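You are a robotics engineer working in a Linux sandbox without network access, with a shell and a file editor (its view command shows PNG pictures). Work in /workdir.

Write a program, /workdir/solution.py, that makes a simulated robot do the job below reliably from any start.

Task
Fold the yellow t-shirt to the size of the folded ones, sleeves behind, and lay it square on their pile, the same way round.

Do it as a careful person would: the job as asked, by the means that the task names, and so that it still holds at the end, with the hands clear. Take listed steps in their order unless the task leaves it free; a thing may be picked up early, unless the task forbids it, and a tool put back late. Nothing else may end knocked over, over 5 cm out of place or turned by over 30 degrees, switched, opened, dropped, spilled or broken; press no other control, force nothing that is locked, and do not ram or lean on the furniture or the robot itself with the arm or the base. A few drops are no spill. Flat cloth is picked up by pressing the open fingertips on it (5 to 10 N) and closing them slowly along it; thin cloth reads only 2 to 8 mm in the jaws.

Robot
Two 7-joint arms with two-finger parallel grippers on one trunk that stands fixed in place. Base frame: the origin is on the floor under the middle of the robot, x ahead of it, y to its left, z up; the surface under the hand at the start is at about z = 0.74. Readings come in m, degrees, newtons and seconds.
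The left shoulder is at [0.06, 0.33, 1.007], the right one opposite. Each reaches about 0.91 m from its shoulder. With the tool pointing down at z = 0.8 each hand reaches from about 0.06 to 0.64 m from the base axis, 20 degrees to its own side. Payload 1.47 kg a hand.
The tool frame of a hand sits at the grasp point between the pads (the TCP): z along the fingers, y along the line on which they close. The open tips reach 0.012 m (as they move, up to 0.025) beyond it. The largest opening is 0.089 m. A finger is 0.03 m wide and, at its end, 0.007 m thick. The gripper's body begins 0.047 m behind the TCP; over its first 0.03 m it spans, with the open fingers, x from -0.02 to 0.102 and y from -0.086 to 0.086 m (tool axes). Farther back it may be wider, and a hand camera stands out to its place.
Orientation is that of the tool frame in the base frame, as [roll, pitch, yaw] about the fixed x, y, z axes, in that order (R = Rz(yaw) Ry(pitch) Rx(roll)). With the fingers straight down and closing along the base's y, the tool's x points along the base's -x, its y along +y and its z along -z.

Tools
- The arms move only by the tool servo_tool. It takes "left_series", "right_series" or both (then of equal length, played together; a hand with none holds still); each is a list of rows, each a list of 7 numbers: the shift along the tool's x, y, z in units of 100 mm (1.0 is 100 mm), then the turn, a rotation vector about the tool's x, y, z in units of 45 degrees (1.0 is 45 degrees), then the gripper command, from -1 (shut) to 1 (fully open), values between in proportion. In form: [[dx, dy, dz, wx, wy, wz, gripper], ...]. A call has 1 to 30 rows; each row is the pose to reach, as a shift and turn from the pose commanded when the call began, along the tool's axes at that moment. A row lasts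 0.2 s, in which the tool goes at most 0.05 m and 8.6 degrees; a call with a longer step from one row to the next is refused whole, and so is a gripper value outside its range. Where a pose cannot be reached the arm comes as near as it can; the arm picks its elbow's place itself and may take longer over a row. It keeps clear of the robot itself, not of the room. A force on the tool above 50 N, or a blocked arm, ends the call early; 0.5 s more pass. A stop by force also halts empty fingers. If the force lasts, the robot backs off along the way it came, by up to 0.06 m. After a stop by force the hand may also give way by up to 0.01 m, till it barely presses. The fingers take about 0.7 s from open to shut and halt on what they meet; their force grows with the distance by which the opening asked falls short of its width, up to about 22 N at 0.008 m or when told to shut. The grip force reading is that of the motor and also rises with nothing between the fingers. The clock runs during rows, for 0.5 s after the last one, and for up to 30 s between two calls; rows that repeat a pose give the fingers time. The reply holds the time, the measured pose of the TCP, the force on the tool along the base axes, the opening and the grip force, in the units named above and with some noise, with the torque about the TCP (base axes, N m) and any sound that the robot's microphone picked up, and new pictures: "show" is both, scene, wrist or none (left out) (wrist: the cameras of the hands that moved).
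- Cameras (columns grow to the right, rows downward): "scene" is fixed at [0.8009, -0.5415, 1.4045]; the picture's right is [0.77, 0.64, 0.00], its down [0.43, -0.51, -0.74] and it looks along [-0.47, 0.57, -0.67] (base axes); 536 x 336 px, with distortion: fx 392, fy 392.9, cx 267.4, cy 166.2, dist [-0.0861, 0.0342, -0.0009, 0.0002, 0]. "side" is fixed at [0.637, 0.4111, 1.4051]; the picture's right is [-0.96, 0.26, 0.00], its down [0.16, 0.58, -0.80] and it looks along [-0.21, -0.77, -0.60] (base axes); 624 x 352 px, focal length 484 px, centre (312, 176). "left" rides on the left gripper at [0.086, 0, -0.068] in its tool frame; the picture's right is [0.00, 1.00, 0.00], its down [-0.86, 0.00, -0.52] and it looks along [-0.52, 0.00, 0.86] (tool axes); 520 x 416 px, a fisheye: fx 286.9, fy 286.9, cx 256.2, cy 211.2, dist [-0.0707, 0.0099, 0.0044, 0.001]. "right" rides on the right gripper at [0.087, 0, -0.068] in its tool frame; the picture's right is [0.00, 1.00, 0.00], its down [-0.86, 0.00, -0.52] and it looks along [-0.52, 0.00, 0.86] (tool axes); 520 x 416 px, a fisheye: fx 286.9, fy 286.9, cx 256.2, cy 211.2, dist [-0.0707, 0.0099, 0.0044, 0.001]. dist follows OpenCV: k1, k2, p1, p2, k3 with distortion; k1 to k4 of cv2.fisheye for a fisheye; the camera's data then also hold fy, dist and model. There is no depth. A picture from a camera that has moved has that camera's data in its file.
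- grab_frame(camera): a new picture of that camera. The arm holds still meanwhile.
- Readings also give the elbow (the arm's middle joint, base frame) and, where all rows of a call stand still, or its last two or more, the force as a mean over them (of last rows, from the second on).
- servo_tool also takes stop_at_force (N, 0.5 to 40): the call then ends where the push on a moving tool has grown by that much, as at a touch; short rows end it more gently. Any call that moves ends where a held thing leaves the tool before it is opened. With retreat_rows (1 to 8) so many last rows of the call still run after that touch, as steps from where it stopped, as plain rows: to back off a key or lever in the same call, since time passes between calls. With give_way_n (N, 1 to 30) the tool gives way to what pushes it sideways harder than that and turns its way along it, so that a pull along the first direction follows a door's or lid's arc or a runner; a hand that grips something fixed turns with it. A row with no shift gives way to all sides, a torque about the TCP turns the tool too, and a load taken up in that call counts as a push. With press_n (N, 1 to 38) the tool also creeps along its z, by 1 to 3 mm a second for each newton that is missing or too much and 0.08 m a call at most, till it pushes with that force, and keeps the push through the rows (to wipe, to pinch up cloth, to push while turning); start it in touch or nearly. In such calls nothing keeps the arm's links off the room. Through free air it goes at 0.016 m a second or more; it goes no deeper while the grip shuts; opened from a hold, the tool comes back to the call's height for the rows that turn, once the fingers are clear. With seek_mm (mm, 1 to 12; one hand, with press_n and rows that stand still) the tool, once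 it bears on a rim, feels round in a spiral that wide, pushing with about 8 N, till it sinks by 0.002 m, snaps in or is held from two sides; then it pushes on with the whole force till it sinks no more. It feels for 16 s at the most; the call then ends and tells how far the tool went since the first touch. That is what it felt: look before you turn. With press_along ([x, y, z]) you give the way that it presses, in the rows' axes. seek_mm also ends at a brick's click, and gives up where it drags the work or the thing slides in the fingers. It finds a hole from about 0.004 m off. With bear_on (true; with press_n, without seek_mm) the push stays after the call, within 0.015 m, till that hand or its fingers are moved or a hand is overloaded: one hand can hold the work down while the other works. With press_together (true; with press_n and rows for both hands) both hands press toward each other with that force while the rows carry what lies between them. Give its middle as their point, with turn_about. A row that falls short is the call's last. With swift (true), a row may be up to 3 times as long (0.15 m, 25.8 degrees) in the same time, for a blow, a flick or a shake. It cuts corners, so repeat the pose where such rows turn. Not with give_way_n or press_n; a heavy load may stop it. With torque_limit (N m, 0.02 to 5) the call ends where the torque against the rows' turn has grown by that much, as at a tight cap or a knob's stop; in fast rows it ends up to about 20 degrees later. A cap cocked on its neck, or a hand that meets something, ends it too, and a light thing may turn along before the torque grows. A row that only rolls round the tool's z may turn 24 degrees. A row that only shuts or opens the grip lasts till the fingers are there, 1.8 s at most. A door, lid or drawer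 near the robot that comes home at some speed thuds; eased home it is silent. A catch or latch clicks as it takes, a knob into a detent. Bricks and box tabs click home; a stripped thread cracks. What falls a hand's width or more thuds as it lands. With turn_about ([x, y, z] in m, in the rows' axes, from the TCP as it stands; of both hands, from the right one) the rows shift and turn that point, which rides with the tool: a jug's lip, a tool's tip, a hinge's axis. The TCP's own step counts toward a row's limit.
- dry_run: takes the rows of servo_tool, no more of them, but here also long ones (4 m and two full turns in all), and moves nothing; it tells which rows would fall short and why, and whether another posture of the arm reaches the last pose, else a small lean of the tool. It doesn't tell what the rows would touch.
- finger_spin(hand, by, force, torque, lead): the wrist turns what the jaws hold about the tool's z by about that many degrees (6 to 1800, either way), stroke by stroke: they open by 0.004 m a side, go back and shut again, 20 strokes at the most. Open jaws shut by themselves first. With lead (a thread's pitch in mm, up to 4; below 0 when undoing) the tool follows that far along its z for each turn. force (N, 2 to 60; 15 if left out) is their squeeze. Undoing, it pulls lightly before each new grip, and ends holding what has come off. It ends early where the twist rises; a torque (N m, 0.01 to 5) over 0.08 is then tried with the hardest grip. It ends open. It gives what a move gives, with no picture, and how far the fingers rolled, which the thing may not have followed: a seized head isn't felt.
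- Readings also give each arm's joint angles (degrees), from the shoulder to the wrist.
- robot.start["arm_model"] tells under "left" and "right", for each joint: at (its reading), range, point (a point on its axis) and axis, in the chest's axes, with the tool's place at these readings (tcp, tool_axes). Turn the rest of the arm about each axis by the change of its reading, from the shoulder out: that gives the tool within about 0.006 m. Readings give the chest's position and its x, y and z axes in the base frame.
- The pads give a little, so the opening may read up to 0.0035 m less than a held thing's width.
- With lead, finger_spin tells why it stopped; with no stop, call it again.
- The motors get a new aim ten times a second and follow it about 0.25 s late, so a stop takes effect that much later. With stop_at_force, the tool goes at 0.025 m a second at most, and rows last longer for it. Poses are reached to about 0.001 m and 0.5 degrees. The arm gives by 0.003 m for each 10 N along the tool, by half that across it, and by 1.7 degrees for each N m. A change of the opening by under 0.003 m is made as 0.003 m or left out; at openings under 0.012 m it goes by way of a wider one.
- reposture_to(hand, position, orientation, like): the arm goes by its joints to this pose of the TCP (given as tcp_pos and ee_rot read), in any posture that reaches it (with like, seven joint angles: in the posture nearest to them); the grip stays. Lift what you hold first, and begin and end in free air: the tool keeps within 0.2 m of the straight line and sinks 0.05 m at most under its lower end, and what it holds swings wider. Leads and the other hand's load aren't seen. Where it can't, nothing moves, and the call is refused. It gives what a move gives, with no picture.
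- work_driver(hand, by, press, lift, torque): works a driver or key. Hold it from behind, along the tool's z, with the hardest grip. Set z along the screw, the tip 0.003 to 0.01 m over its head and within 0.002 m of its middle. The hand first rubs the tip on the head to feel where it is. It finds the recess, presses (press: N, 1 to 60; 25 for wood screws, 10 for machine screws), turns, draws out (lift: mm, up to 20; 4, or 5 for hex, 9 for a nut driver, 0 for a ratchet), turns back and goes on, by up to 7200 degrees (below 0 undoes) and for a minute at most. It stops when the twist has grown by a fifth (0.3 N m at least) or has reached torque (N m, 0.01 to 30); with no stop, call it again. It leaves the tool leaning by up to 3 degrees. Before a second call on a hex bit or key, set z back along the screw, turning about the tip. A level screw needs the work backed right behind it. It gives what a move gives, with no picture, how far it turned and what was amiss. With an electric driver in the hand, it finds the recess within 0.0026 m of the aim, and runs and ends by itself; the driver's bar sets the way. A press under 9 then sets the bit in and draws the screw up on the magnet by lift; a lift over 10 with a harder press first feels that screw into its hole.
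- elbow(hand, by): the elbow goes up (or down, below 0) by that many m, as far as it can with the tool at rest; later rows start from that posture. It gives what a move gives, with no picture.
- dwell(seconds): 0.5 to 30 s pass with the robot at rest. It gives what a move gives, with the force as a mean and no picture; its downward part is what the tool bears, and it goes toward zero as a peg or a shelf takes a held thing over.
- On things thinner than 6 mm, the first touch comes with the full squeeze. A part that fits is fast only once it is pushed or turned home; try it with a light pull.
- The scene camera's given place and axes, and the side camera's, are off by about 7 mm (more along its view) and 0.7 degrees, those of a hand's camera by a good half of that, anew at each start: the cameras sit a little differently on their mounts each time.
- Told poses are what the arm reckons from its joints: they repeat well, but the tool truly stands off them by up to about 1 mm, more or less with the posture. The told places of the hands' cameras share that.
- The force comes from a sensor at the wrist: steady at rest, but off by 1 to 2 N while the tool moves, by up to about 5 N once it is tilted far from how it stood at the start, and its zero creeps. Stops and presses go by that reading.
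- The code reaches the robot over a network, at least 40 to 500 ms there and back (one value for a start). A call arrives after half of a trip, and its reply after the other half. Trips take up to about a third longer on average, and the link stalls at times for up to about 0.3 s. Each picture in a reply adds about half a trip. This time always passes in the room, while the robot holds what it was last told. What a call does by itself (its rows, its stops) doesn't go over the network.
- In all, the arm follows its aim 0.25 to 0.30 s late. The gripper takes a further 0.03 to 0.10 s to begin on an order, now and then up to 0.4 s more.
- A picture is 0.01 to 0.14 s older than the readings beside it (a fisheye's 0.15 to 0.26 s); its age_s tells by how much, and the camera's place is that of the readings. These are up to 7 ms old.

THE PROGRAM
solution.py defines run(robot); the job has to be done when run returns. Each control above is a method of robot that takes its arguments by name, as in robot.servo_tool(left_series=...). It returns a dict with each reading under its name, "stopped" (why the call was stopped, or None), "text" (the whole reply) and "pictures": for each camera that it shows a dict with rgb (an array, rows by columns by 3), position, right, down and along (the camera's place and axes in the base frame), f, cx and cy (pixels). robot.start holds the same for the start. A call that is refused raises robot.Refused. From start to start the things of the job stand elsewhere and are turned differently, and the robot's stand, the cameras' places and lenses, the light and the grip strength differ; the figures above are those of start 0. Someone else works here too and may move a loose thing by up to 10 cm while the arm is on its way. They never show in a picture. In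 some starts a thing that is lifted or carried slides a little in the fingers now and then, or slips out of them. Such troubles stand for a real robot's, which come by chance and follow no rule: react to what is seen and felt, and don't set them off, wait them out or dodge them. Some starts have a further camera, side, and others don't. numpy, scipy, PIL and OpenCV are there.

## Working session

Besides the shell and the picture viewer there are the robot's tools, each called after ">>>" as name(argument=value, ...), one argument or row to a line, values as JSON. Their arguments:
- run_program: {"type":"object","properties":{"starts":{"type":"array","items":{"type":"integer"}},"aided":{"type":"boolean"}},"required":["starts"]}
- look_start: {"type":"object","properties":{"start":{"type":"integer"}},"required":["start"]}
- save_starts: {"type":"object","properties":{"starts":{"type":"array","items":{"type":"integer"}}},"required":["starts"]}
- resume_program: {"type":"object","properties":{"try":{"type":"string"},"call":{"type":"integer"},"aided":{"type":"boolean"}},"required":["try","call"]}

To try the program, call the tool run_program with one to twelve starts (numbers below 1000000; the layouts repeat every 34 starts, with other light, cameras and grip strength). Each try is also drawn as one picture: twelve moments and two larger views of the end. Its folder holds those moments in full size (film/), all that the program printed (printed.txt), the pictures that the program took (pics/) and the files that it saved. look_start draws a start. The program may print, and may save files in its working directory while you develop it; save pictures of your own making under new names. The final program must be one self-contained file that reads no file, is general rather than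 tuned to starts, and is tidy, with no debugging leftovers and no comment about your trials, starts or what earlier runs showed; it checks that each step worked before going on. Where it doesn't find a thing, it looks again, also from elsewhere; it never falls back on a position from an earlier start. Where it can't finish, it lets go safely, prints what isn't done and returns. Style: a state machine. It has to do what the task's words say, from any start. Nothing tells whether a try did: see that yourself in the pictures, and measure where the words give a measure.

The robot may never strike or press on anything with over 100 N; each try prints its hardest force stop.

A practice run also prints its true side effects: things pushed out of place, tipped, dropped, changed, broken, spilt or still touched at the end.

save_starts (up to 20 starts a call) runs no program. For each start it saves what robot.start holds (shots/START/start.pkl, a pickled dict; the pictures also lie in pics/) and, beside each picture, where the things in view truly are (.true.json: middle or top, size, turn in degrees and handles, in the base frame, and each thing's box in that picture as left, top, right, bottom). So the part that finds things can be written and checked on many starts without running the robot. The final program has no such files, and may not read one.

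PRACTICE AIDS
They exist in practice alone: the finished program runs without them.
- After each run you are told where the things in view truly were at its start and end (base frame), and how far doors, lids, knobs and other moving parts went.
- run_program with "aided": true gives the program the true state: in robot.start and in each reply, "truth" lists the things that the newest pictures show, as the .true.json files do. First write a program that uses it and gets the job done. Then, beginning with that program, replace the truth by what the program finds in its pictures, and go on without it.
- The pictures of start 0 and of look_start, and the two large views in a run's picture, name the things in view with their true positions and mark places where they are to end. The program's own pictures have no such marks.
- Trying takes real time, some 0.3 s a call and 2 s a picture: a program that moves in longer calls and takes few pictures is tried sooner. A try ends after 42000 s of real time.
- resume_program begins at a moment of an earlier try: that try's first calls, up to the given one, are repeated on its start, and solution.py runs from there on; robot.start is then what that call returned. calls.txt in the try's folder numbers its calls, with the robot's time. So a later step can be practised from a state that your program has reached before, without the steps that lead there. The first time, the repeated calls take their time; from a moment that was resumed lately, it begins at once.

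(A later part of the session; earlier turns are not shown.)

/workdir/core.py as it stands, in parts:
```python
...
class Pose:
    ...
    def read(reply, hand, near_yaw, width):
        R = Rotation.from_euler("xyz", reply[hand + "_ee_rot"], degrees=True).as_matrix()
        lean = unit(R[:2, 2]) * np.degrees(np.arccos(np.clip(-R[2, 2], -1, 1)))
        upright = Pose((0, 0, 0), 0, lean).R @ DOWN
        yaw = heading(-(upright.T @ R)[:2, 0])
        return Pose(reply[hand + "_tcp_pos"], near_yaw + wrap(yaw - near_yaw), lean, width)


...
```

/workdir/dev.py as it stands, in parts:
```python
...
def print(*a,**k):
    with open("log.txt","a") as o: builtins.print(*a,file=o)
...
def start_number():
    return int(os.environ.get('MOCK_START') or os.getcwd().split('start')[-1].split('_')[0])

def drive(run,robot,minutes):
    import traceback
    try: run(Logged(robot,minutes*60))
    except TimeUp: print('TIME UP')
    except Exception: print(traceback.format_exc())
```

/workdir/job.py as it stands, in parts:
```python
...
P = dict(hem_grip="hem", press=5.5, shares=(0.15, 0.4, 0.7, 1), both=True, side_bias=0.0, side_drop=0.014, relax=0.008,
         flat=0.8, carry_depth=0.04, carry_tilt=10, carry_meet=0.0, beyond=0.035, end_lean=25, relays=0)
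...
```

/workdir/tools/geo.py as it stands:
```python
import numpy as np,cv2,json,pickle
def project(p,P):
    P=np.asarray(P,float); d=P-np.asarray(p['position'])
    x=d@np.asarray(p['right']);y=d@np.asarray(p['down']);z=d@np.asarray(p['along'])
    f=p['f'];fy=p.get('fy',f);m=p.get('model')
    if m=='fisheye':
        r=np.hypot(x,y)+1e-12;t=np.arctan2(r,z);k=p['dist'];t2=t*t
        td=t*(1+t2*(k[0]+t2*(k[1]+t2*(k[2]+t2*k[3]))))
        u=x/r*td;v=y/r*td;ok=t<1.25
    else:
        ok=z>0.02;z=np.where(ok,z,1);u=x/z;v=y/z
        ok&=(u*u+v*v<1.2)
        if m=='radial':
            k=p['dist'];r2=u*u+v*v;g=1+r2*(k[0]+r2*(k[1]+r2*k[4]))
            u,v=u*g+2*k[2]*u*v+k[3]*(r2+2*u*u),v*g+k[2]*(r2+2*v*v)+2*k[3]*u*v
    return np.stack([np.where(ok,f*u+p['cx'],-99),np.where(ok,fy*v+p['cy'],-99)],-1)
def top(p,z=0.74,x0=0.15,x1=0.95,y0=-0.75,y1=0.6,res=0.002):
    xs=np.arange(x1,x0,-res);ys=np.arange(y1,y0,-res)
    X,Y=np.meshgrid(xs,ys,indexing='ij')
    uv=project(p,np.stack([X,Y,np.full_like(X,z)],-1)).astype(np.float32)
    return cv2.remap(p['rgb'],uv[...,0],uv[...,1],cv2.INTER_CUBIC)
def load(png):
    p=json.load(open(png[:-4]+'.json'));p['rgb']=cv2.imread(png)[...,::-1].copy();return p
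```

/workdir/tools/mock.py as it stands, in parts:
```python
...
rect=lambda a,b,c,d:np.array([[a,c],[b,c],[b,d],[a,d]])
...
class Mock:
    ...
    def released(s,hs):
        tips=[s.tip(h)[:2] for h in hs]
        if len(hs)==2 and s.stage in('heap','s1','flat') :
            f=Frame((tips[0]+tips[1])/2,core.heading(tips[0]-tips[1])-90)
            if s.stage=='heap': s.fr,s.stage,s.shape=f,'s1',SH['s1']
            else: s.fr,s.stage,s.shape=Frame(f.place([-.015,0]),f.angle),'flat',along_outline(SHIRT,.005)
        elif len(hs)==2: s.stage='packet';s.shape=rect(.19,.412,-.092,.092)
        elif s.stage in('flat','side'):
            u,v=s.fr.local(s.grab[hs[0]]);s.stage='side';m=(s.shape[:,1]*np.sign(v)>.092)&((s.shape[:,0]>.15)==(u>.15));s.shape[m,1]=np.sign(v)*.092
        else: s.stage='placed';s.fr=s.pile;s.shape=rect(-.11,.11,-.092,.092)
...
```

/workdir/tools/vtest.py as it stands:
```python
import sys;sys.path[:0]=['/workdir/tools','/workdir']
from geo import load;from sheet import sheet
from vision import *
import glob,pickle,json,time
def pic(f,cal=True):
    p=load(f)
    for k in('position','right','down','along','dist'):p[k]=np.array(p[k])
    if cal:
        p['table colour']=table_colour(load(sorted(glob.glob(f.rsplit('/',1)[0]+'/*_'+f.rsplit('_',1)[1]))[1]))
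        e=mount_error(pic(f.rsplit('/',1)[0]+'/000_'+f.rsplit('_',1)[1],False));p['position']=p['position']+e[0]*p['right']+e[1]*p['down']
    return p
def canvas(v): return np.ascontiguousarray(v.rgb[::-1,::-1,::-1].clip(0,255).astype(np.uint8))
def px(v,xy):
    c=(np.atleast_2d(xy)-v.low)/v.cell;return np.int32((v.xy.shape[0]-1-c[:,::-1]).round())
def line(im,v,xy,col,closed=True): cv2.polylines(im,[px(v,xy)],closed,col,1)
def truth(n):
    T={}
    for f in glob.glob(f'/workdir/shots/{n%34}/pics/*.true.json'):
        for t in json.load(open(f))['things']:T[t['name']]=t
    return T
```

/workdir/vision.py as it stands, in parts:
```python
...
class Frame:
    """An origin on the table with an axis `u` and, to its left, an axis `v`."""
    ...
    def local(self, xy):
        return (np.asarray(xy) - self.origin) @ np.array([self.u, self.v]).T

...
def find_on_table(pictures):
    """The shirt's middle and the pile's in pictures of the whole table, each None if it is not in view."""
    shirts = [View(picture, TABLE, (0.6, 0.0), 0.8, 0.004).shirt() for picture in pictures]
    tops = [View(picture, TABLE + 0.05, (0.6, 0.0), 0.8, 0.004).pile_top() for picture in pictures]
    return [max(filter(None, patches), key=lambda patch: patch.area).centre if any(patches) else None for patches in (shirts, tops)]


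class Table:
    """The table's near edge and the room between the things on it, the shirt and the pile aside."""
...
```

```bash
cd /workdir; python - <<'E'
s=open('tools/mock.py').read()
s=s.replace("""        if len(hs)==2 and s.stage in('heap','s1','flat') :""","""        if len(hs)==2 and s.stage in('flat','side') and np.prod([s.fr.local(s.grab[h])[1] for h in hs])>0:
            for h in hs: s.released([h])
        elif len(hs)==2 and s.stage in('heap','s1','flat') :""")
s=s.replace("rect(.19,.412,","rect(.21,.432,")
open('tools/mock.py','w').write(s)
E
cat > solution.py <<'E'
import sys;sys.path.insert(0,'/workdir')
import job,dev
SOFT=dict(press=3.5,shares=(.1,.22,.36,.52,.68,.84,1))
V={0:dict(hem_grip='seam'),
   6:dict(hem_grip='hem',carry_depth=.03,**SOFT),
  27:dict(hem_grip='seam',carry_meet=.4,carry_depth=.05,**SOFT),
  33:dict(hem_grip='hem',carry_tilt=25,both=False),
  23:dict(hem_grip='seam',carry_depth=.05),
  14:dict(hem_grip='hem',**SOFT),
  20:dict(hem_grip='seam',beyond=.055,**SOFT),
  30:dict(hem_grip='hem',carry_depth=.03,carry_tilt=25),
  26:dict(hem_grip='seam',carry_depth=.05,carry_meet=.4,carry_tilt=25,both=False),
   1:dict(hem_grip='hem',beyond=.02,**SOFT),
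  17:dict(hem_grip='seam',carry_depth=.035,carry_meet=.3,**SOFT),
  31:dict(hem_grip='seam')}
def run(robot):
    n=dev.start_number();job.P.update(V.get(n,{}));dev.print(V.get(n))
    dev.drive(job.run,robot,70)
E
cat > tools/mockall.sh <<'E'
cd /workdir; python3 tools/mock.py ${@:-$(seq 0 33)} | tr '\n' ';'; echo; grep -E "===|TROUBLE|^lay|^carry|not folded|^fold|Error|File" /tmp/mock/log.txt | sed -e "s/'left'/L/;s/'right'/R/;s/\.0,/,/g;s/\.0\]/]/g;s/[(){}]//g;s/, /,/g" | sed -E "s/\[-?0\.[0-9]+,-?[0-9.]+\],?//g;s/-0([],])/0\1/g" | tr '\n' ' ' | sed 's/=== /\n/g' | cut -c1-420
E
bash tools/mockall.sh 0 6 27 33 23 14 20 30 26 1 17 31
```

```text
0 placed 117;6 placed 118;27 placed 124;33 placed 132;23 placed 117;14 placed 120;20 placed 118;30 placed 116;26 placed 136;1 placed 118;17 placed 119;31 placed 115;

start 0 lay [ 0.394 -0.09 ] 0.0 0.42 L: 302,270,[0,0],R: -217,-270,[0,0] lay [ 0.409 -0.12 ] 0.0 0.435 L: 170,180,[-1,-3],R: -190,-180,[1,3] fold 25 L: 180,[0,-2],R: -180,[0,-2], fold 25 R: -180,[0,2],L: 180,[0,2], fold 25 L: 270,[4,-10],R: -270,[4,10], carry 90 301 [10. -0.] 25 [21. 13.] 
start 6 lay [ 0.394 -0.01 ] 0.0 0.42 L: 286,270,[0,0],R: -235,-270,[0,0] lay [ 0.409 -0.06 ] 0.0 0.435 L: 260,270,[-4,1],R: -280,-270,[-4,1] fold 25 L: 180,[0,-2],R: -180,[0,-2], fold 25 R: -180,[0,2],L: 180,[0,2], fold 25 L: 270,[4,-10],R: -270,[4,10], carry 90 255 [10.  0.] 25 [24. -6.] 
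start 27 lay [ 0.394 -0.16 ] 0.0 0.42 L: 279,270,[0,0],R: -242,-270,[0,0] lay [ 0.409 -0.13 ] 0.0 0.435 L: 169,180,[-1,-3],R: -191,-180,[1,3] fold 25 L: 180,[0,-2],R: -180,[0,-2], fold 25 R: -180,[30,2],L: 0,[4,2], fold 25 L: 270,[4,-10],R: -270,[4,10], carry 90 301 [10. -0.] 25 [21. 13.] 
start 33 lay [0.342 0.   ] 0.0 0.42 L: 278,270,[0,0],R: -246,-270,[0,0] lay [0.357 0.02 ] 0.0 0.435 L: 260,270,[-4,1],R: -280,-270,[-4,1] fold 25 L: 180,[0,-2], fold 25 L: 180,[0,-2], fold 25 R: -180,[30,2], fold 25 R: -180,[0,2], fold 25 L: 270,[4,-10],R: -270,[4,10], carry 90 269 [25.  0.] 25 [25. -0.] 
start 23 lay [ 0.294 -0.03 ] 0.0 0.42 L: 285,270,[0,0],R: -240,-270,[0,0] lay [ 0.325 -0.01 ] 0.0 0.435 L: 169,180,[-1,-3],R: -191,-180,[1,3] fold 25 L: 180,[0,-2],R: 0,[0,-2], fold 25 R: -180,[30,2],L: 180,[0,2], fold 25 L: 270,[4,-10],R: -270,[4,10], carry 90 296 [10. -0.] 25 [22. 11.] 
start 14 lay [ 0.29 -0.01] 0.0 0.42 L: 288,270,[0,0],R: -232,-270,[0,0] lay [0.325 0.   ] 0.0 0.435 L: 260,270,[-4,1],R: -280,-270,[-4,1] fold 25 L: 180,[0,-2],R: 0,[0,-2], fold 25 R: -180,[0,2],L: 180,[0,2], fold 25 L: 270,[4,-10],R: -270,[4,10], carry 90 264 [10. -0.] 25 [ 7. -3.] 
start 20 lay [ 0.29 -0.06] 0.0 0.42 L: 285,270,[0,0],R: -234,-270,[0,0] lay [ 0.325 -0.05 ] 0.0 0.435 L: 170,180,[-1,-3],R: -190,-180,[1,3] fold 25 L: 180,[0,-2],R: -180,[0,-2], fold 25 R: -180,[0,2],L: 180,[0,2], fold 25 L: 270,[4,-10],R: -270,[4,10], carry 90 283 [10. -0.] 25 [17.  7.] 
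start 30 lay [ 0.294 -0.23 ] 0.0 0.42 L: 296,270,[8,-16],R: -225,-270,[21,-21] lay [ 0.352 -0.183] -10.0 0.435 L: 260,260,[-4,1],R: -280,-280,[-4,1] fold 25 L: 170,[0,-2],R: -190,[0,-2], fold 25 R: -190,[30,-3],L: 170,[4,1], fold 25 L: 260,[2,-11],R: -280,[5,5], carry 80 246 [25. -4.] 25 [ 23. -10.] 
start 26 lay [ 0.342 -0.17 ] 0.0 0.42 L: 298,270,[4,-7],R: -219,-270,[0,0] lay [ 0.357 -0.23 ] 0.0 0.435 L: 170,180,[-1,-3],R: -190,-180,[1,3] fold 25 L: 180,[0,-2], fold 25 L: 180,[0,-2], fold 25 R: -180,[30,2], fold 25 R: -180,[0,2], fold 25 L: 270,[4,-10],R: -270,[4,10], carry 90 266 [25. -0.] 25 [25. -2.] 
start 1 lay [ 0.29 -0.1 ] 0.0 0.42 L: 294,270,[0,0],R: -222,-270,[0,0] lay [ 0.325 -0.1  ] 0.0 0.435 L: 259,270,[-4,1],R: -281,-270,[-4,1] fold 25 L: 180,[0,-2],R: -180,[0,-2], fold 25 R: -180,[0,2],L: 180,[0,2], fold 25 L: 270,[4,-10],R: -270,[4,10], carry 90 288 [10. -0.] 25 [24.  8.] 
start 17 lay [0.29 0.  ] 0.0 0.42 L: 294,270,[0,0],R: -219,-270,[0,0] lay [0.338 0.069] -5.0 0.435 L: 170,175,[-1,-3],R: -190,-185,[1,3] fold 25 L: 175,[0,-2],R: -5,[0,-2], fold 25 R: -185,[30,-1],L: 175,[0,2], fold 25 L: 265,[3,-10],R: -275,[5,10], carry 85 272 [10. -1.] 25 [25.  1.] 
start 31 lay [ 0.29 -0.13] 0.0 0.42 L: 137,90,[0,0],R: -208,-270,[0,0] lay [ 0.325 -0.18 ] 0.0 0.435 L: 170,180,[-1,-3],R: -190,-180,[1,3] fold 25 L: 180,[0,-2],R: -180,[0,-2], fold 25 R: -180,[0,2],L: 180,[10,2], fold 25 L: 270,[4,-10],R: -270,[4,10], carry 90 262 [10. -0.] 25 [25. -3.] 
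```

```bash
cd /workdir; cat > /tmp/t1.py <<'E'
import sys;sys.path[:0]=['/workdir/tools']
from vtest import *
for n in (0,6,27,30,26,33,1,14,17,20,23,31):
    ps=[pic(f) for f in sorted(glob.glob(f'/workdir/runs/007_start{n}/pics/00[3-6]_*.png'))[:4]]
    T=truth(n);t=T['folded teal t-shirt'];a,b=find_on_table(ps)
    tb=Table(ps,Frame(t['centre'][:2],t['yaw']+90),np.array([.223,.186]))
    print(n,(a-T['yellow t-shirt']['centre'][:2]).round(3),(b-t['centre'][:2]).round(3),round(tb.edge,3))
E
python /tmp/t1.py
```

```text
0 [ 0.001 -0.007] [-0.001 -0.008] 0.368
6 [-0.005 -0.008] [-0.002 -0.   ] 0.364
27 [ 0.001 -0.007] [ 0.003 -0.01 ] 0.372
30 [ 0.001 -0.006] [0.001 0.003] 0.32
26 [ 0.001 -0.012] [ 0.009 -0.001] 0.324
33 [0.003 0.022] [-0.003 -0.005] 0.32
1 [-0.008 -0.013] [0.001 0.008] 0.22
14 [-0.002 -0.01 ] [-0.     0.014] 0.216
17 [-0.003 -0.001] [-0.002 -0.003] 0.224
20 [-0.005 -0.009] [ 0.005 -0.005] 0.224
23 [-0.    -0.001] [-0.005 -0.002] 0.272
31 [-0.007 -0.028] [0.001 0.   ] 0.22
```

>>> run_program(
  starts=[0,6,27,33,23,14,20,30,26,1,17,31],
  aided=true,
)

```text
start 0: the program ran to its end; ended at 160 s after 65 calls; force stops 0; side effects: none; picture: runs/008_start0/film.png
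truly, at the start (base frame, m): yellow t-shirt middle [0.635, -0.174, 0.766], its own corners (two of the hem, then the upper outer ends) [[0.653, -0.18, 0.741], [0.618, -0.123, 0.741], [0.596, -0.088, 0.745], [0.703, -0.246, 0.741]], the middle of its top edge [0.633, -0.059, 0.741], 24% lying open; folded teal t-shirt middle [0.679, 0.262, 0.792], turned -59.0 degrees
truly, at the end (base frame, m): yellow t-shirt middle [0.586, -0.125, 0.745], its own corners (two of the hem, then the upper outer ends) [[0.437, -0.264, 0.751], [0.428, 0.037, 0.749], [0.675, 0.046, 0.741], [0.659, -0.292, 0.741]], the middle of its top edge [0.78, -0.126, 0.742], 84% lying open; folded teal t-shirt middle [0.679, 0.262, 0.792], turned -59.0 degrees; folded cream t-shirt middle [0.677, 0.257, 0.771], turned -58.0 degrees; folded blue t-shirt middle [0.685, 0.255, 0.75], turned -61.0 degrees

start 6: the program ran to its end; ended at 254 s after 218 calls; force stops 0; side effects: none; picture: runs/008_start6/film.png
truly, at the start (base frame, m): yellow t-shirt middle [0.614, -0.045, 0.766], its own corners (two of the hem, then the upper outer ends) [[0.63, -0.056, 0.741], [0.611, 0.008, 0.741], [0.598, 0.048, 0.745], [0.66, -0.133, 0.741]], the middle of its top edge [0.642, 0.066, 0.741], 24% lying open; folded teal t-shirt middle [0.58, 0.321, 0.792], turned -105.0 degrees; folded cream t-shirt middle [0.577, 0.316, 0.771], turned -104.0 degrees; folded blue t-shirt middle [0.582, 0.311, 0.75], turned -107.0 degrees
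truly, at the end (base frame, m): yellow t-shirt middle [0.61, -0.067, 0.747], its own corners (two of the hem, then the upper outer ends) [[0.387, -0.189, 0.758], [0.392, 0.01, 0.761], [0.718, -0.071, 0.762], [0.705, -0.235, 0.741]], the middle of its top edge [0.812, -0.03, 0.743], 71% lying open

start 27: the program ran to its end; ended at 137 s after 54 calls; force stops 0; side effects: none; picture: runs/008_start27/film.png
truly, at the start (base frame, m): yellow t-shirt middle [0.608, -0.149, 0.766], its own corners (two of the hem, then the upper outer ends) [[0.623, -0.161, 0.741], [0.611, -0.095, 0.741], [0.603, -0.054, 0.745], [0.645, -0.24, 0.741]], the middle of its top edge [0.648, -0.041, 0.741], 24% lying open; folded teal t-shirt middle [0.57, 0.205, 0.792], turned -59.0 degrees; folded cream t-shirt middle [0.568, 0.2, 0.771], turned -57.0 degrees; folded blue t-shirt middle [0.577, 0.199, 0.75], turned -60.0 degrees; caddy stopper middle [0.58, -0.61, 0.75], turned -90.0 degrees
truly, at the end (base frame, m): yellow t-shirt middle [0.454, -0.185, 0.748], its own corners (two of the hem, then the upper outer ends) [[0.391, -0.465, 0.747], [0.627, -0.315, 0.742], [0.529, 0.018, 0.741], [0.539, -0.182, 0.741]], the middle of its top edge [0.353, -0.024, 0.728], 56% lying open

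start 33: the program ran to its end; ended at 169 s after 74 calls; force stops 0; side effects: none; picture: runs/008_start33/film.png
truly, at the start (base frame, m): yellow t-shirt middle [0.55, 0.085, 0.766], its own corners (two of the hem, then the upper outer ends) [[0.564, 0.072, 0.741], [0.556, 0.138, 0.741], [0.55, 0.18, 0.745], [0.581, -0.008, 0.741]], the middle of its top edge [0.596, 0.191, 0.741], 24% lying open; folded teal t-shirt middle [0.668, 0.39, 0.792], turned -91.0 degrees; caddy stopper middle [0.53, -0.46, 0.75], turned -90.0 degrees; folded cream t-shirt middle [0.668, 0.39, 0.771], turned -90.0 degrees; folded blue t-shirt middle [0.673, 0.382, 0.75], turned -93.0 degrees; porcelain jug middle [0.426, -0.537, 0.774], turned -130.0 degrees
truly, at the end (base frame, m): yellow t-shirt middle [0.675, 0.389, 0.818], its own corners (two of the hem, then the upper outer ends) [[0.779, 0.476, 0.781], [0.786, 0.337, 0.81], [0.66, 0.427, 0.809], [0.799, 0.398, 0.803]], the middle of its top edge [0.767, 0.381, 0.809], 27% lying open; porcelain jug middle [0.426, -0.537, 0.774], turned -130.0 degrees; small tea caddy middle [0.42, -0.625, 0.77], turned -90.0 degrees

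start 23: the program ran to its end; ended at 167 s after 75 calls; force stops 0; side effects: wash tee is still touched; picture: runs/008_start23/film.png
truly, at the start (base frame, m): yellow t-shirt middle [0.497, 0.008, 0.766], its own corners (two of the hem, then the upper outer ends) [[0.512, -0.004, 0.741], [0.495, 0.061, 0.741], [0.484, 0.102, 0.745], [0.54, -0.081, 0.741]], the middle of its top edge [0.528, 0.118, 0.741], 24% lying open; folded teal t-shirt middle [0.555, 0.325, 0.792], turned -64.0 degrees; folded cream t-shirt middle [0.554, 0.32, 0.771], turned -63.0 degrees; folded blue t-shirt middle [0.562, 0.318, 0.75], turned -66.0 degrees; caddy stopper middle [0.48, -0.51, 0.75], turned -90.0 degrees
truly, at the end (base frame, m): yellow t-shirt middle [0.767, -0.005, 0.998], its own corners (two of the hem, then the upper outer ends) [[0.777, -0.155, 1.208], [0.756, 0.114, 1.193], [0.765, 0.161, 0.89], [0.747, -0.171, 0.87]], the middle of its top edge [0.748, 0.021, 0.804], 16% lying open

start 14: the program ran to its end; ended at 175 s after 75 calls; force stops 0; side effects: none; picture: runs/008_start14/film.png
truly, at the start (base frame, m): yellow t-shirt middle [0.458, -0.028, 0.766], its own corners (two of the hem, then the upper outer ends) [[0.474, -0.038, 0.741], [0.452, 0.025, 0.741], [0.438, 0.065, 0.745], [0.508, -0.113, 0.741]], the middle of its top edge [0.481, 0.084, 0.741], 24% lying open; folded teal t-shirt middle [0.405, 0.321, 0.792], turned -96.0 degrees; folded cream t-shirt middle [0.404, 0.317, 0.771], turned -95.0 degrees; folded blue t-shirt middle [0.409, 0.309, 0.75], turned -98.0 degrees; caddy stopper middle [0.43, -0.56, 0.75], turned -90.0 degrees; bamboo tongs middle [0.53, -0.61, 0.748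], turned -102.0 degrees; leaflet middle [0.739, -0.565, 0.873], turned -90.0 degrees; small tea cup middle [0.435, -0.64, 0.758], turned -90.0 degrees
truly, at the end (base frame, m): yellow t-shirt middle [0.394, 0.33, 0.818], its own corners (two of the hem, then the upper outer ends) [[0.519, 0.365, 0.815], [0.508, 0.254, 0.808], [0.421, 0.356, 0.826], [0.393, 0.323, 0.815]], the middle of its top edge [0.498, 0.333, 0.807], 26% lying open; porcelain jug middle [0.326, -0.637, 0.774], turned -130.0 degrees; folded teal t-shirt middle [0.405, 0.321, 0.792], turned -96.0 degrees; caddy stopper middle [0.43, -0.56, 0.75], turned -90.0 degrees; folded cream t-shirt middle [0.404, 0.317, 0.771], turned -95.0 degrees; small tea caddy middle [0.32, -0.725, 0.77], turned -90.0 degrees; small tea cup middle [0.435, -0.64, 0.758], turned -90.0 degrees; folded blue t-shirt middle [0.409, 0.309, 0.75], turned -98.0 degrees

start 20: the program ran to its end; ended at 155 s after 68 calls; force stops 0; side effects: wash tee is still touched; picture: runs/008_start20/film.png
truly, at the start (base frame, m): yellow t-shirt middle [0.504, -0.101, 0.766], its own corners (two of the hem, then the upper outer ends) [[0.519, -0.113, 0.741], [0.502, -0.048, 0.741], [0.49, -0.007, 0.745], [0.548, -0.19, 0.741]], the middle of its top edge [0.534, 0.01, 0.741], 24% lying open; folded teal t-shirt middle [0.428, 0.285, 0.792], turned -77.0 degrees; folded cream t-shirt middle [0.428, 0.289, 0.771], turned -76.0 degrees; folded blue t-shirt middle [0.436, 0.286, 0.75], turned -79.0 degrees; caddy stopper middle [0.43, -0.66, 0.75], turned -90.0 degrees
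truly, at the end (base frame, m): yellow t-shirt middle [0.492, -0.033, 0.745], its own corners (two of the hem, then the upper outer ends) [[0.349, -0.187, 0.754], [0.337, 0.1, 0.768], [0.583, 0.117, 0.741], [0.569, -0.193, 0.741]], the middle of its top edge [0.687, -0.025, 0.743], 82% lying open; folded cream t-shirt middle [0.428, 0.289, 0.771], turned -76.0 degrees; folded blue t-shirt middle [0.436, 0.286, 0.75], turned -79.0 degrees; folded teal t-shirt middle [0.428, 0.285, 0.792], turned -77.0 degrees

start 30: the program ran to its end; ended at 203 s after 98 calls; force stops 0; side effects: none; picture: runs/008_start30/film.png
truly, at the start (base frame, m): yellow t-shirt middle [0.655, -0.3, 0.766], its own corners (two of the hem, then the upper outer ends) [[0.672, -0.308, 0.741], [0.645, -0.247, 0.741], [0.627, -0.209, 0.745], [0.713, -0.38, 0.741]], the middle of its top edge [0.667, -0.185, 0.741], 24% lying open; folded teal t-shirt middle [0.519, 0.107, 0.792], turned -114.0 degrees; folded cream t-shirt middle [0.516, 0.109, 0.771], turned -112.0 degrees; folded blue t-shirt middle [0.519, 0.104, 0.75], turned -115.0 degrees
truly, at the end (base frame, m): yellow t-shirt middle [0.556, -0.266, 0.747], its own corners (two of the hem, then the upper outer ends) [[0.345, -0.43, 0.742], [0.355, -0.239, 0.753], [0.686, -0.181, 0.746], [0.67, -0.37, 0.741]], the middle of its top edge [0.756, -0.227, 0.742], 67% lying open

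start 26: the program ran to its end; ended at 135 s after 54 calls; force stops 0; side effects: none; picture: runs/008_start26/film.png
truly, at the start (base frame, m): yellow t-shirt middle [0.653, -0.248, 0.766], its own corners (two of the hem, then the upper outer ends) [[0.67, -0.255, 0.741], [0.64, -0.196, 0.741], [0.621, -0.158, 0.745], [0.714, -0.325, 0.741]], the middle of its top edge [0.66, -0.133, 0.741], 24% lying open; folded teal t-shirt middle [0.602, 0.14, 0.792], turned -94.0 degrees; folded cream t-shirt middle [0.6, 0.138, 0.771], turned -93.0 degrees; folded blue t-shirt middle [0.606, 0.13, 0.75], turned -96.0 degrees
truly, at the end (base frame, m): yellow t-shirt middle [0.411, -0.218, 0.747], its own corners (two of the hem, then the upper outer ends) [[0.341, -0.499, 0.743], [0.586, -0.343, 0.743], [0.486, -0.003, 0.748], [0.51, -0.232, 0.741]], the middle of its top edge [0.34, -0.043, 0.741], 57% lying open

start 1: the program ran to its end; ended at 175 s after 80 calls; force stops 0; side effects: wash tee is still touched; picture: runs/008_start1/film.png
truly, at the start (base frame, m): yellow t-shirt middle [0.471, -0.211, 0.766], its own corners (two of the hem, then the upper outer ends) [[0.488, -0.219, 0.741], [0.459, -0.159, 0.741], [0.441, -0.121, 0.745], [0.53, -0.29, 0.741]], the middle of its top edge [0.481, -0.096, 0.741], 24% lying open; folded teal t-shirt middle [0.505, 0.253, 0.792], turned -72.0 degrees; folded cream t-shirt middle [0.504, 0.252, 0.771], turned -71.0 degrees; folded blue t-shirt middle [0.512, 0.251, 0.75], turned -73.0 degrees; caddy stopper middle [0.43, -0.66, 0.75], turned -90.0 degrees
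truly, at the end (base frame, m): yellow t-shirt middle [0.635, -0.085, 0.755], its own corners (two of the hem, then the upper outer ends) [[0.739, -0.127, 0.79], [0.75, -0.051, 0.774], [0.606, -0.068, 0.752], [0.62, -0.117, 0.756]], the middle of its top edge [0.726, -0.091, 0.742], 26% lying open; folded blue t-shirt middle [0.512, 0.251, 0.75], turned -73.0 degrees; folded teal t-shirt middle [0.505, 0.253, 0.792], turned -72.0 degrees; folded cream t-shirt middle [0.504, 0.252, 0.771], turned -71.0 degrees

start 17: the program ran to its end; ended at 160 s after 68 calls; force stops 0; side effects: wash tee is still touched; picture: runs/008_start17/film.png
truly, at the start (base frame, m): yellow t-shirt middle [0.479, 0.076, 0.766], its own corners (two of the hem, then the upper outer ends) [[0.497, 0.068, 0.741], [0.466, 0.127, 0.741], [0.445, 0.164, 0.745], [0.542, -0.001, 0.741]], the middle of its top edge [0.484, 0.19, 0.741], 24% lying open; folded teal t-shirt middle [0.518, 0.372, 0.792], turned -88.0 degrees; folded cream t-shirt middle [0.519, 0.374, 0.771], turned -86.0 degrees; folded blue t-shirt middle [0.525, 0.367, 0.75], turned -89.0 degrees; caddy stopper middle [0.43, -0.46, 0.75], turned -90.0 degrees; bamboo tongs middle [0.53, -0.51, 0.748], turned -102.0 degrees
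truly, at the end (base frame, m): yellow t-shirt middle [0.756, 0.046, 0.985], its own corners (two of the hem, then the upper outer ends) [[0.746, -0.099, 1.192], [0.773, 0.159, 1.207], [0.727, 0.214, 0.881], [0.717, -0.097, 0.859]], the middle of its top edge [0.752, 0.069, 0.794], 17% lying open

start 31: the program ran to its end; ended at 174 s after 69 calls; force stops 0; side effects: none; picture: runs/008_start31/film.png
truly, at the start (base frame, m): yellow t-shirt middle [0.526, -0.309, 0.766], its own corners (two of the hem, then the upper outer ends) [[0.544, -0.312, 0.741], [0.498, -0.263, 0.741], [0.469, -0.233, 0.745], [0.607, -0.366, 0.741]], the middle of its top edge [0.499, -0.197, 0.741], 24% lying open; folded teal t-shirt middle [0.48, 0.188, 0.792], turned -98.0 degrees; folded cream t-shirt middle [0.478, 0.183, 0.771], turned -97.0 degrees; folded blue t-shirt middle [0.483, 0.175, 0.75], turned -99.0 degrees; caddy stopper middle [0.43, -0.76, 0.75], turned -90.0 degrees
truly, at the end (base frame, m): yellow t-shirt middle [0.508, -0.207, 0.744], its own corners (two of the hem, then the upper outer ends) [[0.347, -0.348, 0.761], [0.334, -0.034, 0.753], [0.639, 0.024, 0.744], [0.575, -0.341, 0.741]], the middle of its top edge [0.708, -0.226, 0.742], 89% lying open; folded teal t-shirt middle [0.48, 0.188, 0.792], turned -98.0 degrees; folded cream t-shirt middle [0.478, 0.183, 0.771], turned -97.0 degrees; folded blue t-shirt middle [0.483, 0.175, 0.75], turned -99.0 degrees; caddy stopper middle [0.43, -0.76, 0.75], turned -90.0 degrees
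```

```bash
cd /workdir; cat > tools/brief.sh <<'E'
# brief.sh RUN [starts]: one line per event
r=$1; shift
for d in $(if [ $# = 0 ]; then ls -d /workdir/runs/${r}_start*; else for n in $@; do echo /workdir/runs/${r}_start$n; done; fi); do echo "== ${d##*/} $(head -1 $d/log.txt | tr -d "' " | cut -c1-90)"; grep -E "^(assess|taut|TROUBLE|strip|packet|result|TIME|The shirt|Trace|[A-Za-z]*Error|note)" $d/log.txt | sed -e 's/array//g;s/  */ /g;s/\[ /[/g;s/ \]/]/g;s/0\./\./g;s/^assess fit/A/;s/ print / /;s/hem .*area/a/' | cut -c1-125 | tr '\n' '|'; echo; done
E
bash tools/brief.sh 008
```

```text
== 008_start0 {hem_grip:seam}
A .3 [.701 -.112] -164 False a .0345|taut .26|A .51 [.352 -.061] -6 True a .0798|taut .433|A .43 [.502 .053] -102 False a .0776|taut .445|A .51 [.504 -.318] 86 False a .0949|taut .299|TROUBLE lay_by_hem: a hand did not arrive|A .7 [.571 -.391] 80 False a .1269|taut .301|A .67 [.399 -.112] -5 False a .1264|taut .3|TIME UP|
== 008_start1 {hem_grip:hem,beyond:0.02,press:3.5,shares:(0.1,0.22,0.36,0.52,0.68,0.84,1)}
A .3 [.547 -.148] -171 False a .0346|taut .271|A .55 [.245 -.059] -3 True a .0893|taut .299|A .8 [.302 -.077] -3 False a .133|taut .294|A .8 [.306 -.09] 2 False a .1214|taut .293|A .89 [.307 -.087] -1 False a .1332|strip [-.005 -.203] [.436 .177]|strip [-.005 -.203] [.434 .112]|TROUBLE fold_side: a hand did not arrive|strip [-.004 -.203] [.436 .109]|TROUBLE fold_side: the pinch caught too little cloth|strip [-.005 -.202] [.434 .106]|strip [-.012 -.088] [.435 .107]|TIME UP|
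== 008_start14 {hem_grip:hem,press:3.5,shares:(0.1,0.22,0.36,0.52,0.68,0.84,1)}
A .3 [.538 .025] -177 False a .0352|taut .284|A .66 [.598 -.055] 159 True a .1044|taut .327|A .89 [.303 -.013] 3 False a .1411|strip [-.009 -.21] [.447 .225]|strip [-.011 -.21] [.444 .099]|strip [-.018 -.091] [.439 .103]|TROUBLE fold_hem: the pinch caught too little cloth|strip [-.004 -.097] [.443 .101]|TROUBLE fold_hem: the pinch caught too little cloth|strip [-.002 -.092] [.44 .105]|packet [.237 .198] [.231 -.099] [.468 .099]|result [-.003 .002] [.005 .011] (2.1, ([.225, .191]))|
== 008_start17 {hem_grip:seam,carry_depth:0.035,carry_meet:0.3,press:3.5,shares:(0.1,0.22,0.36,0.52,0.68,
A .3 [.549 .139] -168 False a .0341|taut .272|A .52 [.254 .022] -3 True a .0841|taut .467|A .6 [.394 -.206] 116 True a .09|taut .304|A .67 [.303 .04] 2 False a .1244|taut .303|A .71 [.291 .019] 7 False a .1281|taut .308|A .72 [.291 .019] 7 False a .128|taut .305|A .74 [.3 .034] 1 False a .1274|TIME UP|
== 008_start20 {hem_grip:seam,beyond:0.055,press:3.5,shares:(0.1,0.22,0.36,0.52,0.68,0.84,1)}
A .3 [.589 -.06] -181 False a .0342|taut .27|A .52 [.424 .081] -98 True a .0815|taut .466|A .56 [.404 -.304] 120 True a .0854|taut .288|A .65 [.301 -.054] 0 False a .1213|taut .309|A .7 [.307 -.029] 1 False a .1229|taut .311|A .71 [.306 -.033] 1 False a .1245|taut .31|A .72 [.306 -.033] 0 False a .1248|TIME UP|
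== 008_start23 {hem_grip:seam,carry_depth:0.05}
A .3 [.582 .051] -182 False a .0337|taut .268|A .61 [.4 -.151] 83 True a .0829|taut .303|A .68 [.299 -.02] 0 False a .1259|taut .307|A .72 [.314 -.006] -6 False a .1277|taut .31|A .73 [.314 -.023] 0 False a .1303|taut .312|A .71 [.309 -.022] 0 False a .1317|taut .311|A .71 [.309 -.023] -1 False a .1343|taut .315|A .74 [.312 -.021] -2 False a .1344|TIME UP|
== 008_start26 {hem_grip:seam,carry_depth:0.05,carry_meet:0.4,carry_tilt:25,both:False}
A .31 [.738 -.193] -170 False a .0359|taut .283|A .59 [.49 -.287] 92 True a .083|taut .496|A .57 [.474 -.42] 119 True a .0873|TROUBLE lay_by_hem: the shirt has been moved|A .57 [.474 -.421] 119 True a .0878|TROUBLE lay_by_hem: the shirt has been moved|A .57 [.474 -.421] 119 True a .0877|TROUBLE lay_by_hem: the shirt has been moved|A .57 [.473 -.422] 119 True a .0877|TROUBLE lay_by_hem: the shirt has been moved|A .57 [.474 -.421] 120 True a .0879|TROUBLE lay_by_hem: the shirt has been moved|A .57 [.473 -.421] 119 True a .0877|TROUBLE lay_by_hem: the shirt has been moved|A .57 [.475 -.421] 120 True a .0877|TROUBLE lay_by_hem: the shirt has been moved|A .57 [.474 -.421] 120 True a .0878|The shirt is not folded on the pile: the step lay_by_hem did not work.|
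== 008_start27 {hem_grip:seam,carry_meet:0.4,carry_depth:0.05,press:3.5,shares:(0.1,0.22,0.36,0.52,0.68,0
A .3 [.697 -.106] -186 False a .0329|taut .252|A .45 [.363 -.162] 1 True a .0771|taut .451|A .55 [.506 -.382] 118 True a .0784|TROUBLE lay_by_hem: the shirt has been moved|A .55 [.507 -.382] 119 True a .0783|TROUBLE lay_by_hem: the shirt has been moved|A .55 [.507 -.382] 118 True a .0785|TROUBLE lay_by_hem: the shirt has been moved|A .55 [.506 -.382] 118 True a .0784|TROUBLE lay_by_hem: the shirt has been moved|A .55 [.506 -.382] 118 True a .0784|TROUBLE lay_by_hem: the shirt has been moved|A .54 [.506 -.382] 118 True a .0784|TROUBLE lay_by_hem: the shirt has been moved|A .55 [.506 -.382] 118 True a .0783|TROUBLE lay_by_hem: the shirt has been moved|A .55 [.507 -.382] 118 True a .0785|The shirt is not folded on the pile: the step lay_by_hem did not work.|
== 008_start30 {hem_grip:hem,carry_depth:0.03,carry_tilt:25}
A .31 [.734 -.247] -172 False a .0354|taut .282|A .56 [.309 -.217] -2 True a .0907|taut .304|A .79 [.321 -.283] 9 False a .1309|taut .32|A .95 [.331 -.268] 5 False a .1397|strip [-.007 -.234] [.437 .183]|strip [-.007 -.234] [.437 .097]|TROUBLE fold_side: the pinch caught too little cloth|strip [-.01 -.224] [.436 .098]|TROUBLE fold_side: the pinch caught too little cloth|strip [-.011 -.217] [.435 .097]|TROUBLE fold_side: the pinch caught too little cloth|strip [-.011 -.208] [.437 .097]|TROUBLE fold_side: the pinch caught too little cloth|strip [-.012 -.199] [.436 .096]|TROUBLE fold_side: the pinch caught too little cloth|strip [-.01 -.194] [.437 .097]|TROUBLE fold_side: the pinch caught too little cloth|strip [-.009 -.18] [.437 .097]|TROUBLE fold_side: the pinch caught too little cloth|strip [-.01 -.174] [.438 .098]|TROUBLE fold_side: the pinch caught too little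 cloth|strip [-.009 -.163] [.437 .097]|TROUBLE fold_side: the pinch caught too little cloth|Traceback (most recent call last):|Traceback (most recent call last):|
== 008_start31 {hem_grip:seam}
A .3 [.576 -.228] -152 False a .0341|taut .273|A .53 [.25 -.11] -3 True a .0953|taut .299|A .73 [.299 -.189] -1 False a .1266|taut .314|A .77 [.313 -.194] -4 False a .1337|taut .31|A .73 [.315 -.198] -2 False a .1325|taut .315|A .73 [.314 -.198] -2 False a .1329|taut .307|A .73 [.314 -.197] -1 False a .1334|taut .304|TIME UP|
== 008_start33 {hem_grip:hem,carry_tilt:25,both:False}
A .3 [.636 .118] -188 False a .0343|taut .274|A .46 [.311 .015] 1 True a .0907|taut .306|A .93 [.339 .003] -1 False a .14|strip [-.004 -.186] [.443 .236]|strip [-.009 -.187] [.442 .103]|strip [-.01 -.101] [.437 .109]|TROUBLE fold_side: the pinch caught too little cloth|strip [-.009 -.109] [.442 .1]|strip [-.006 -.095] [.437 .105]|packet [.225 .203] [.233 -.092] [.459 .111]|result [.001 -.002] [.019 .02] (13.1, ([.244, .213]))|
== 008_start6 {hem_grip:hem,carry_depth:0.03,press:3.5,shares:(0.1,0.22,0.36,0.52,0.68,0.84,1)}
A .3 [.697 -.001] -179 False a .0349|taut .273|A .57 [.355 .012] -5 True a .0899|taut .289|A .76 [.384 -.044] -2 False a .1245|taut .289|A .86 [.385 -.047] 0 False a .137|strip [. -.217] [.44 .223]|strip [-.003 -.216] [.441 .098]|TROUBLE fold_side: the pinch caught too little cloth|strip [-.003 -.214] [.44 .098]|TROUBLE fold_side: the pinch caught too little cloth|strip [-.003 -.211] [.44 .099]|TROUBLE fold_side: a hand did not arrive|strip [-.003 -.21] [.439 .1]|TROUBLE fold_side: a hand did not arrive|strip [-.004 -.21] [.441 .098]|TROUBLE fold_side: a hand did not arrive|strip [-.003 -.21] [.441 .098]|TROUBLE fold_side: a hand did not arrive|strip [-.002 -.21] [.441 .1]|TROUBLE fold_side: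 a hand did not arrive|strip [-.003 -.21] [.441 .098]|TROUBLE fold_side: a hand did not arrive|strip [-.003 -.211] [.441 .1]|TIME UP|
```

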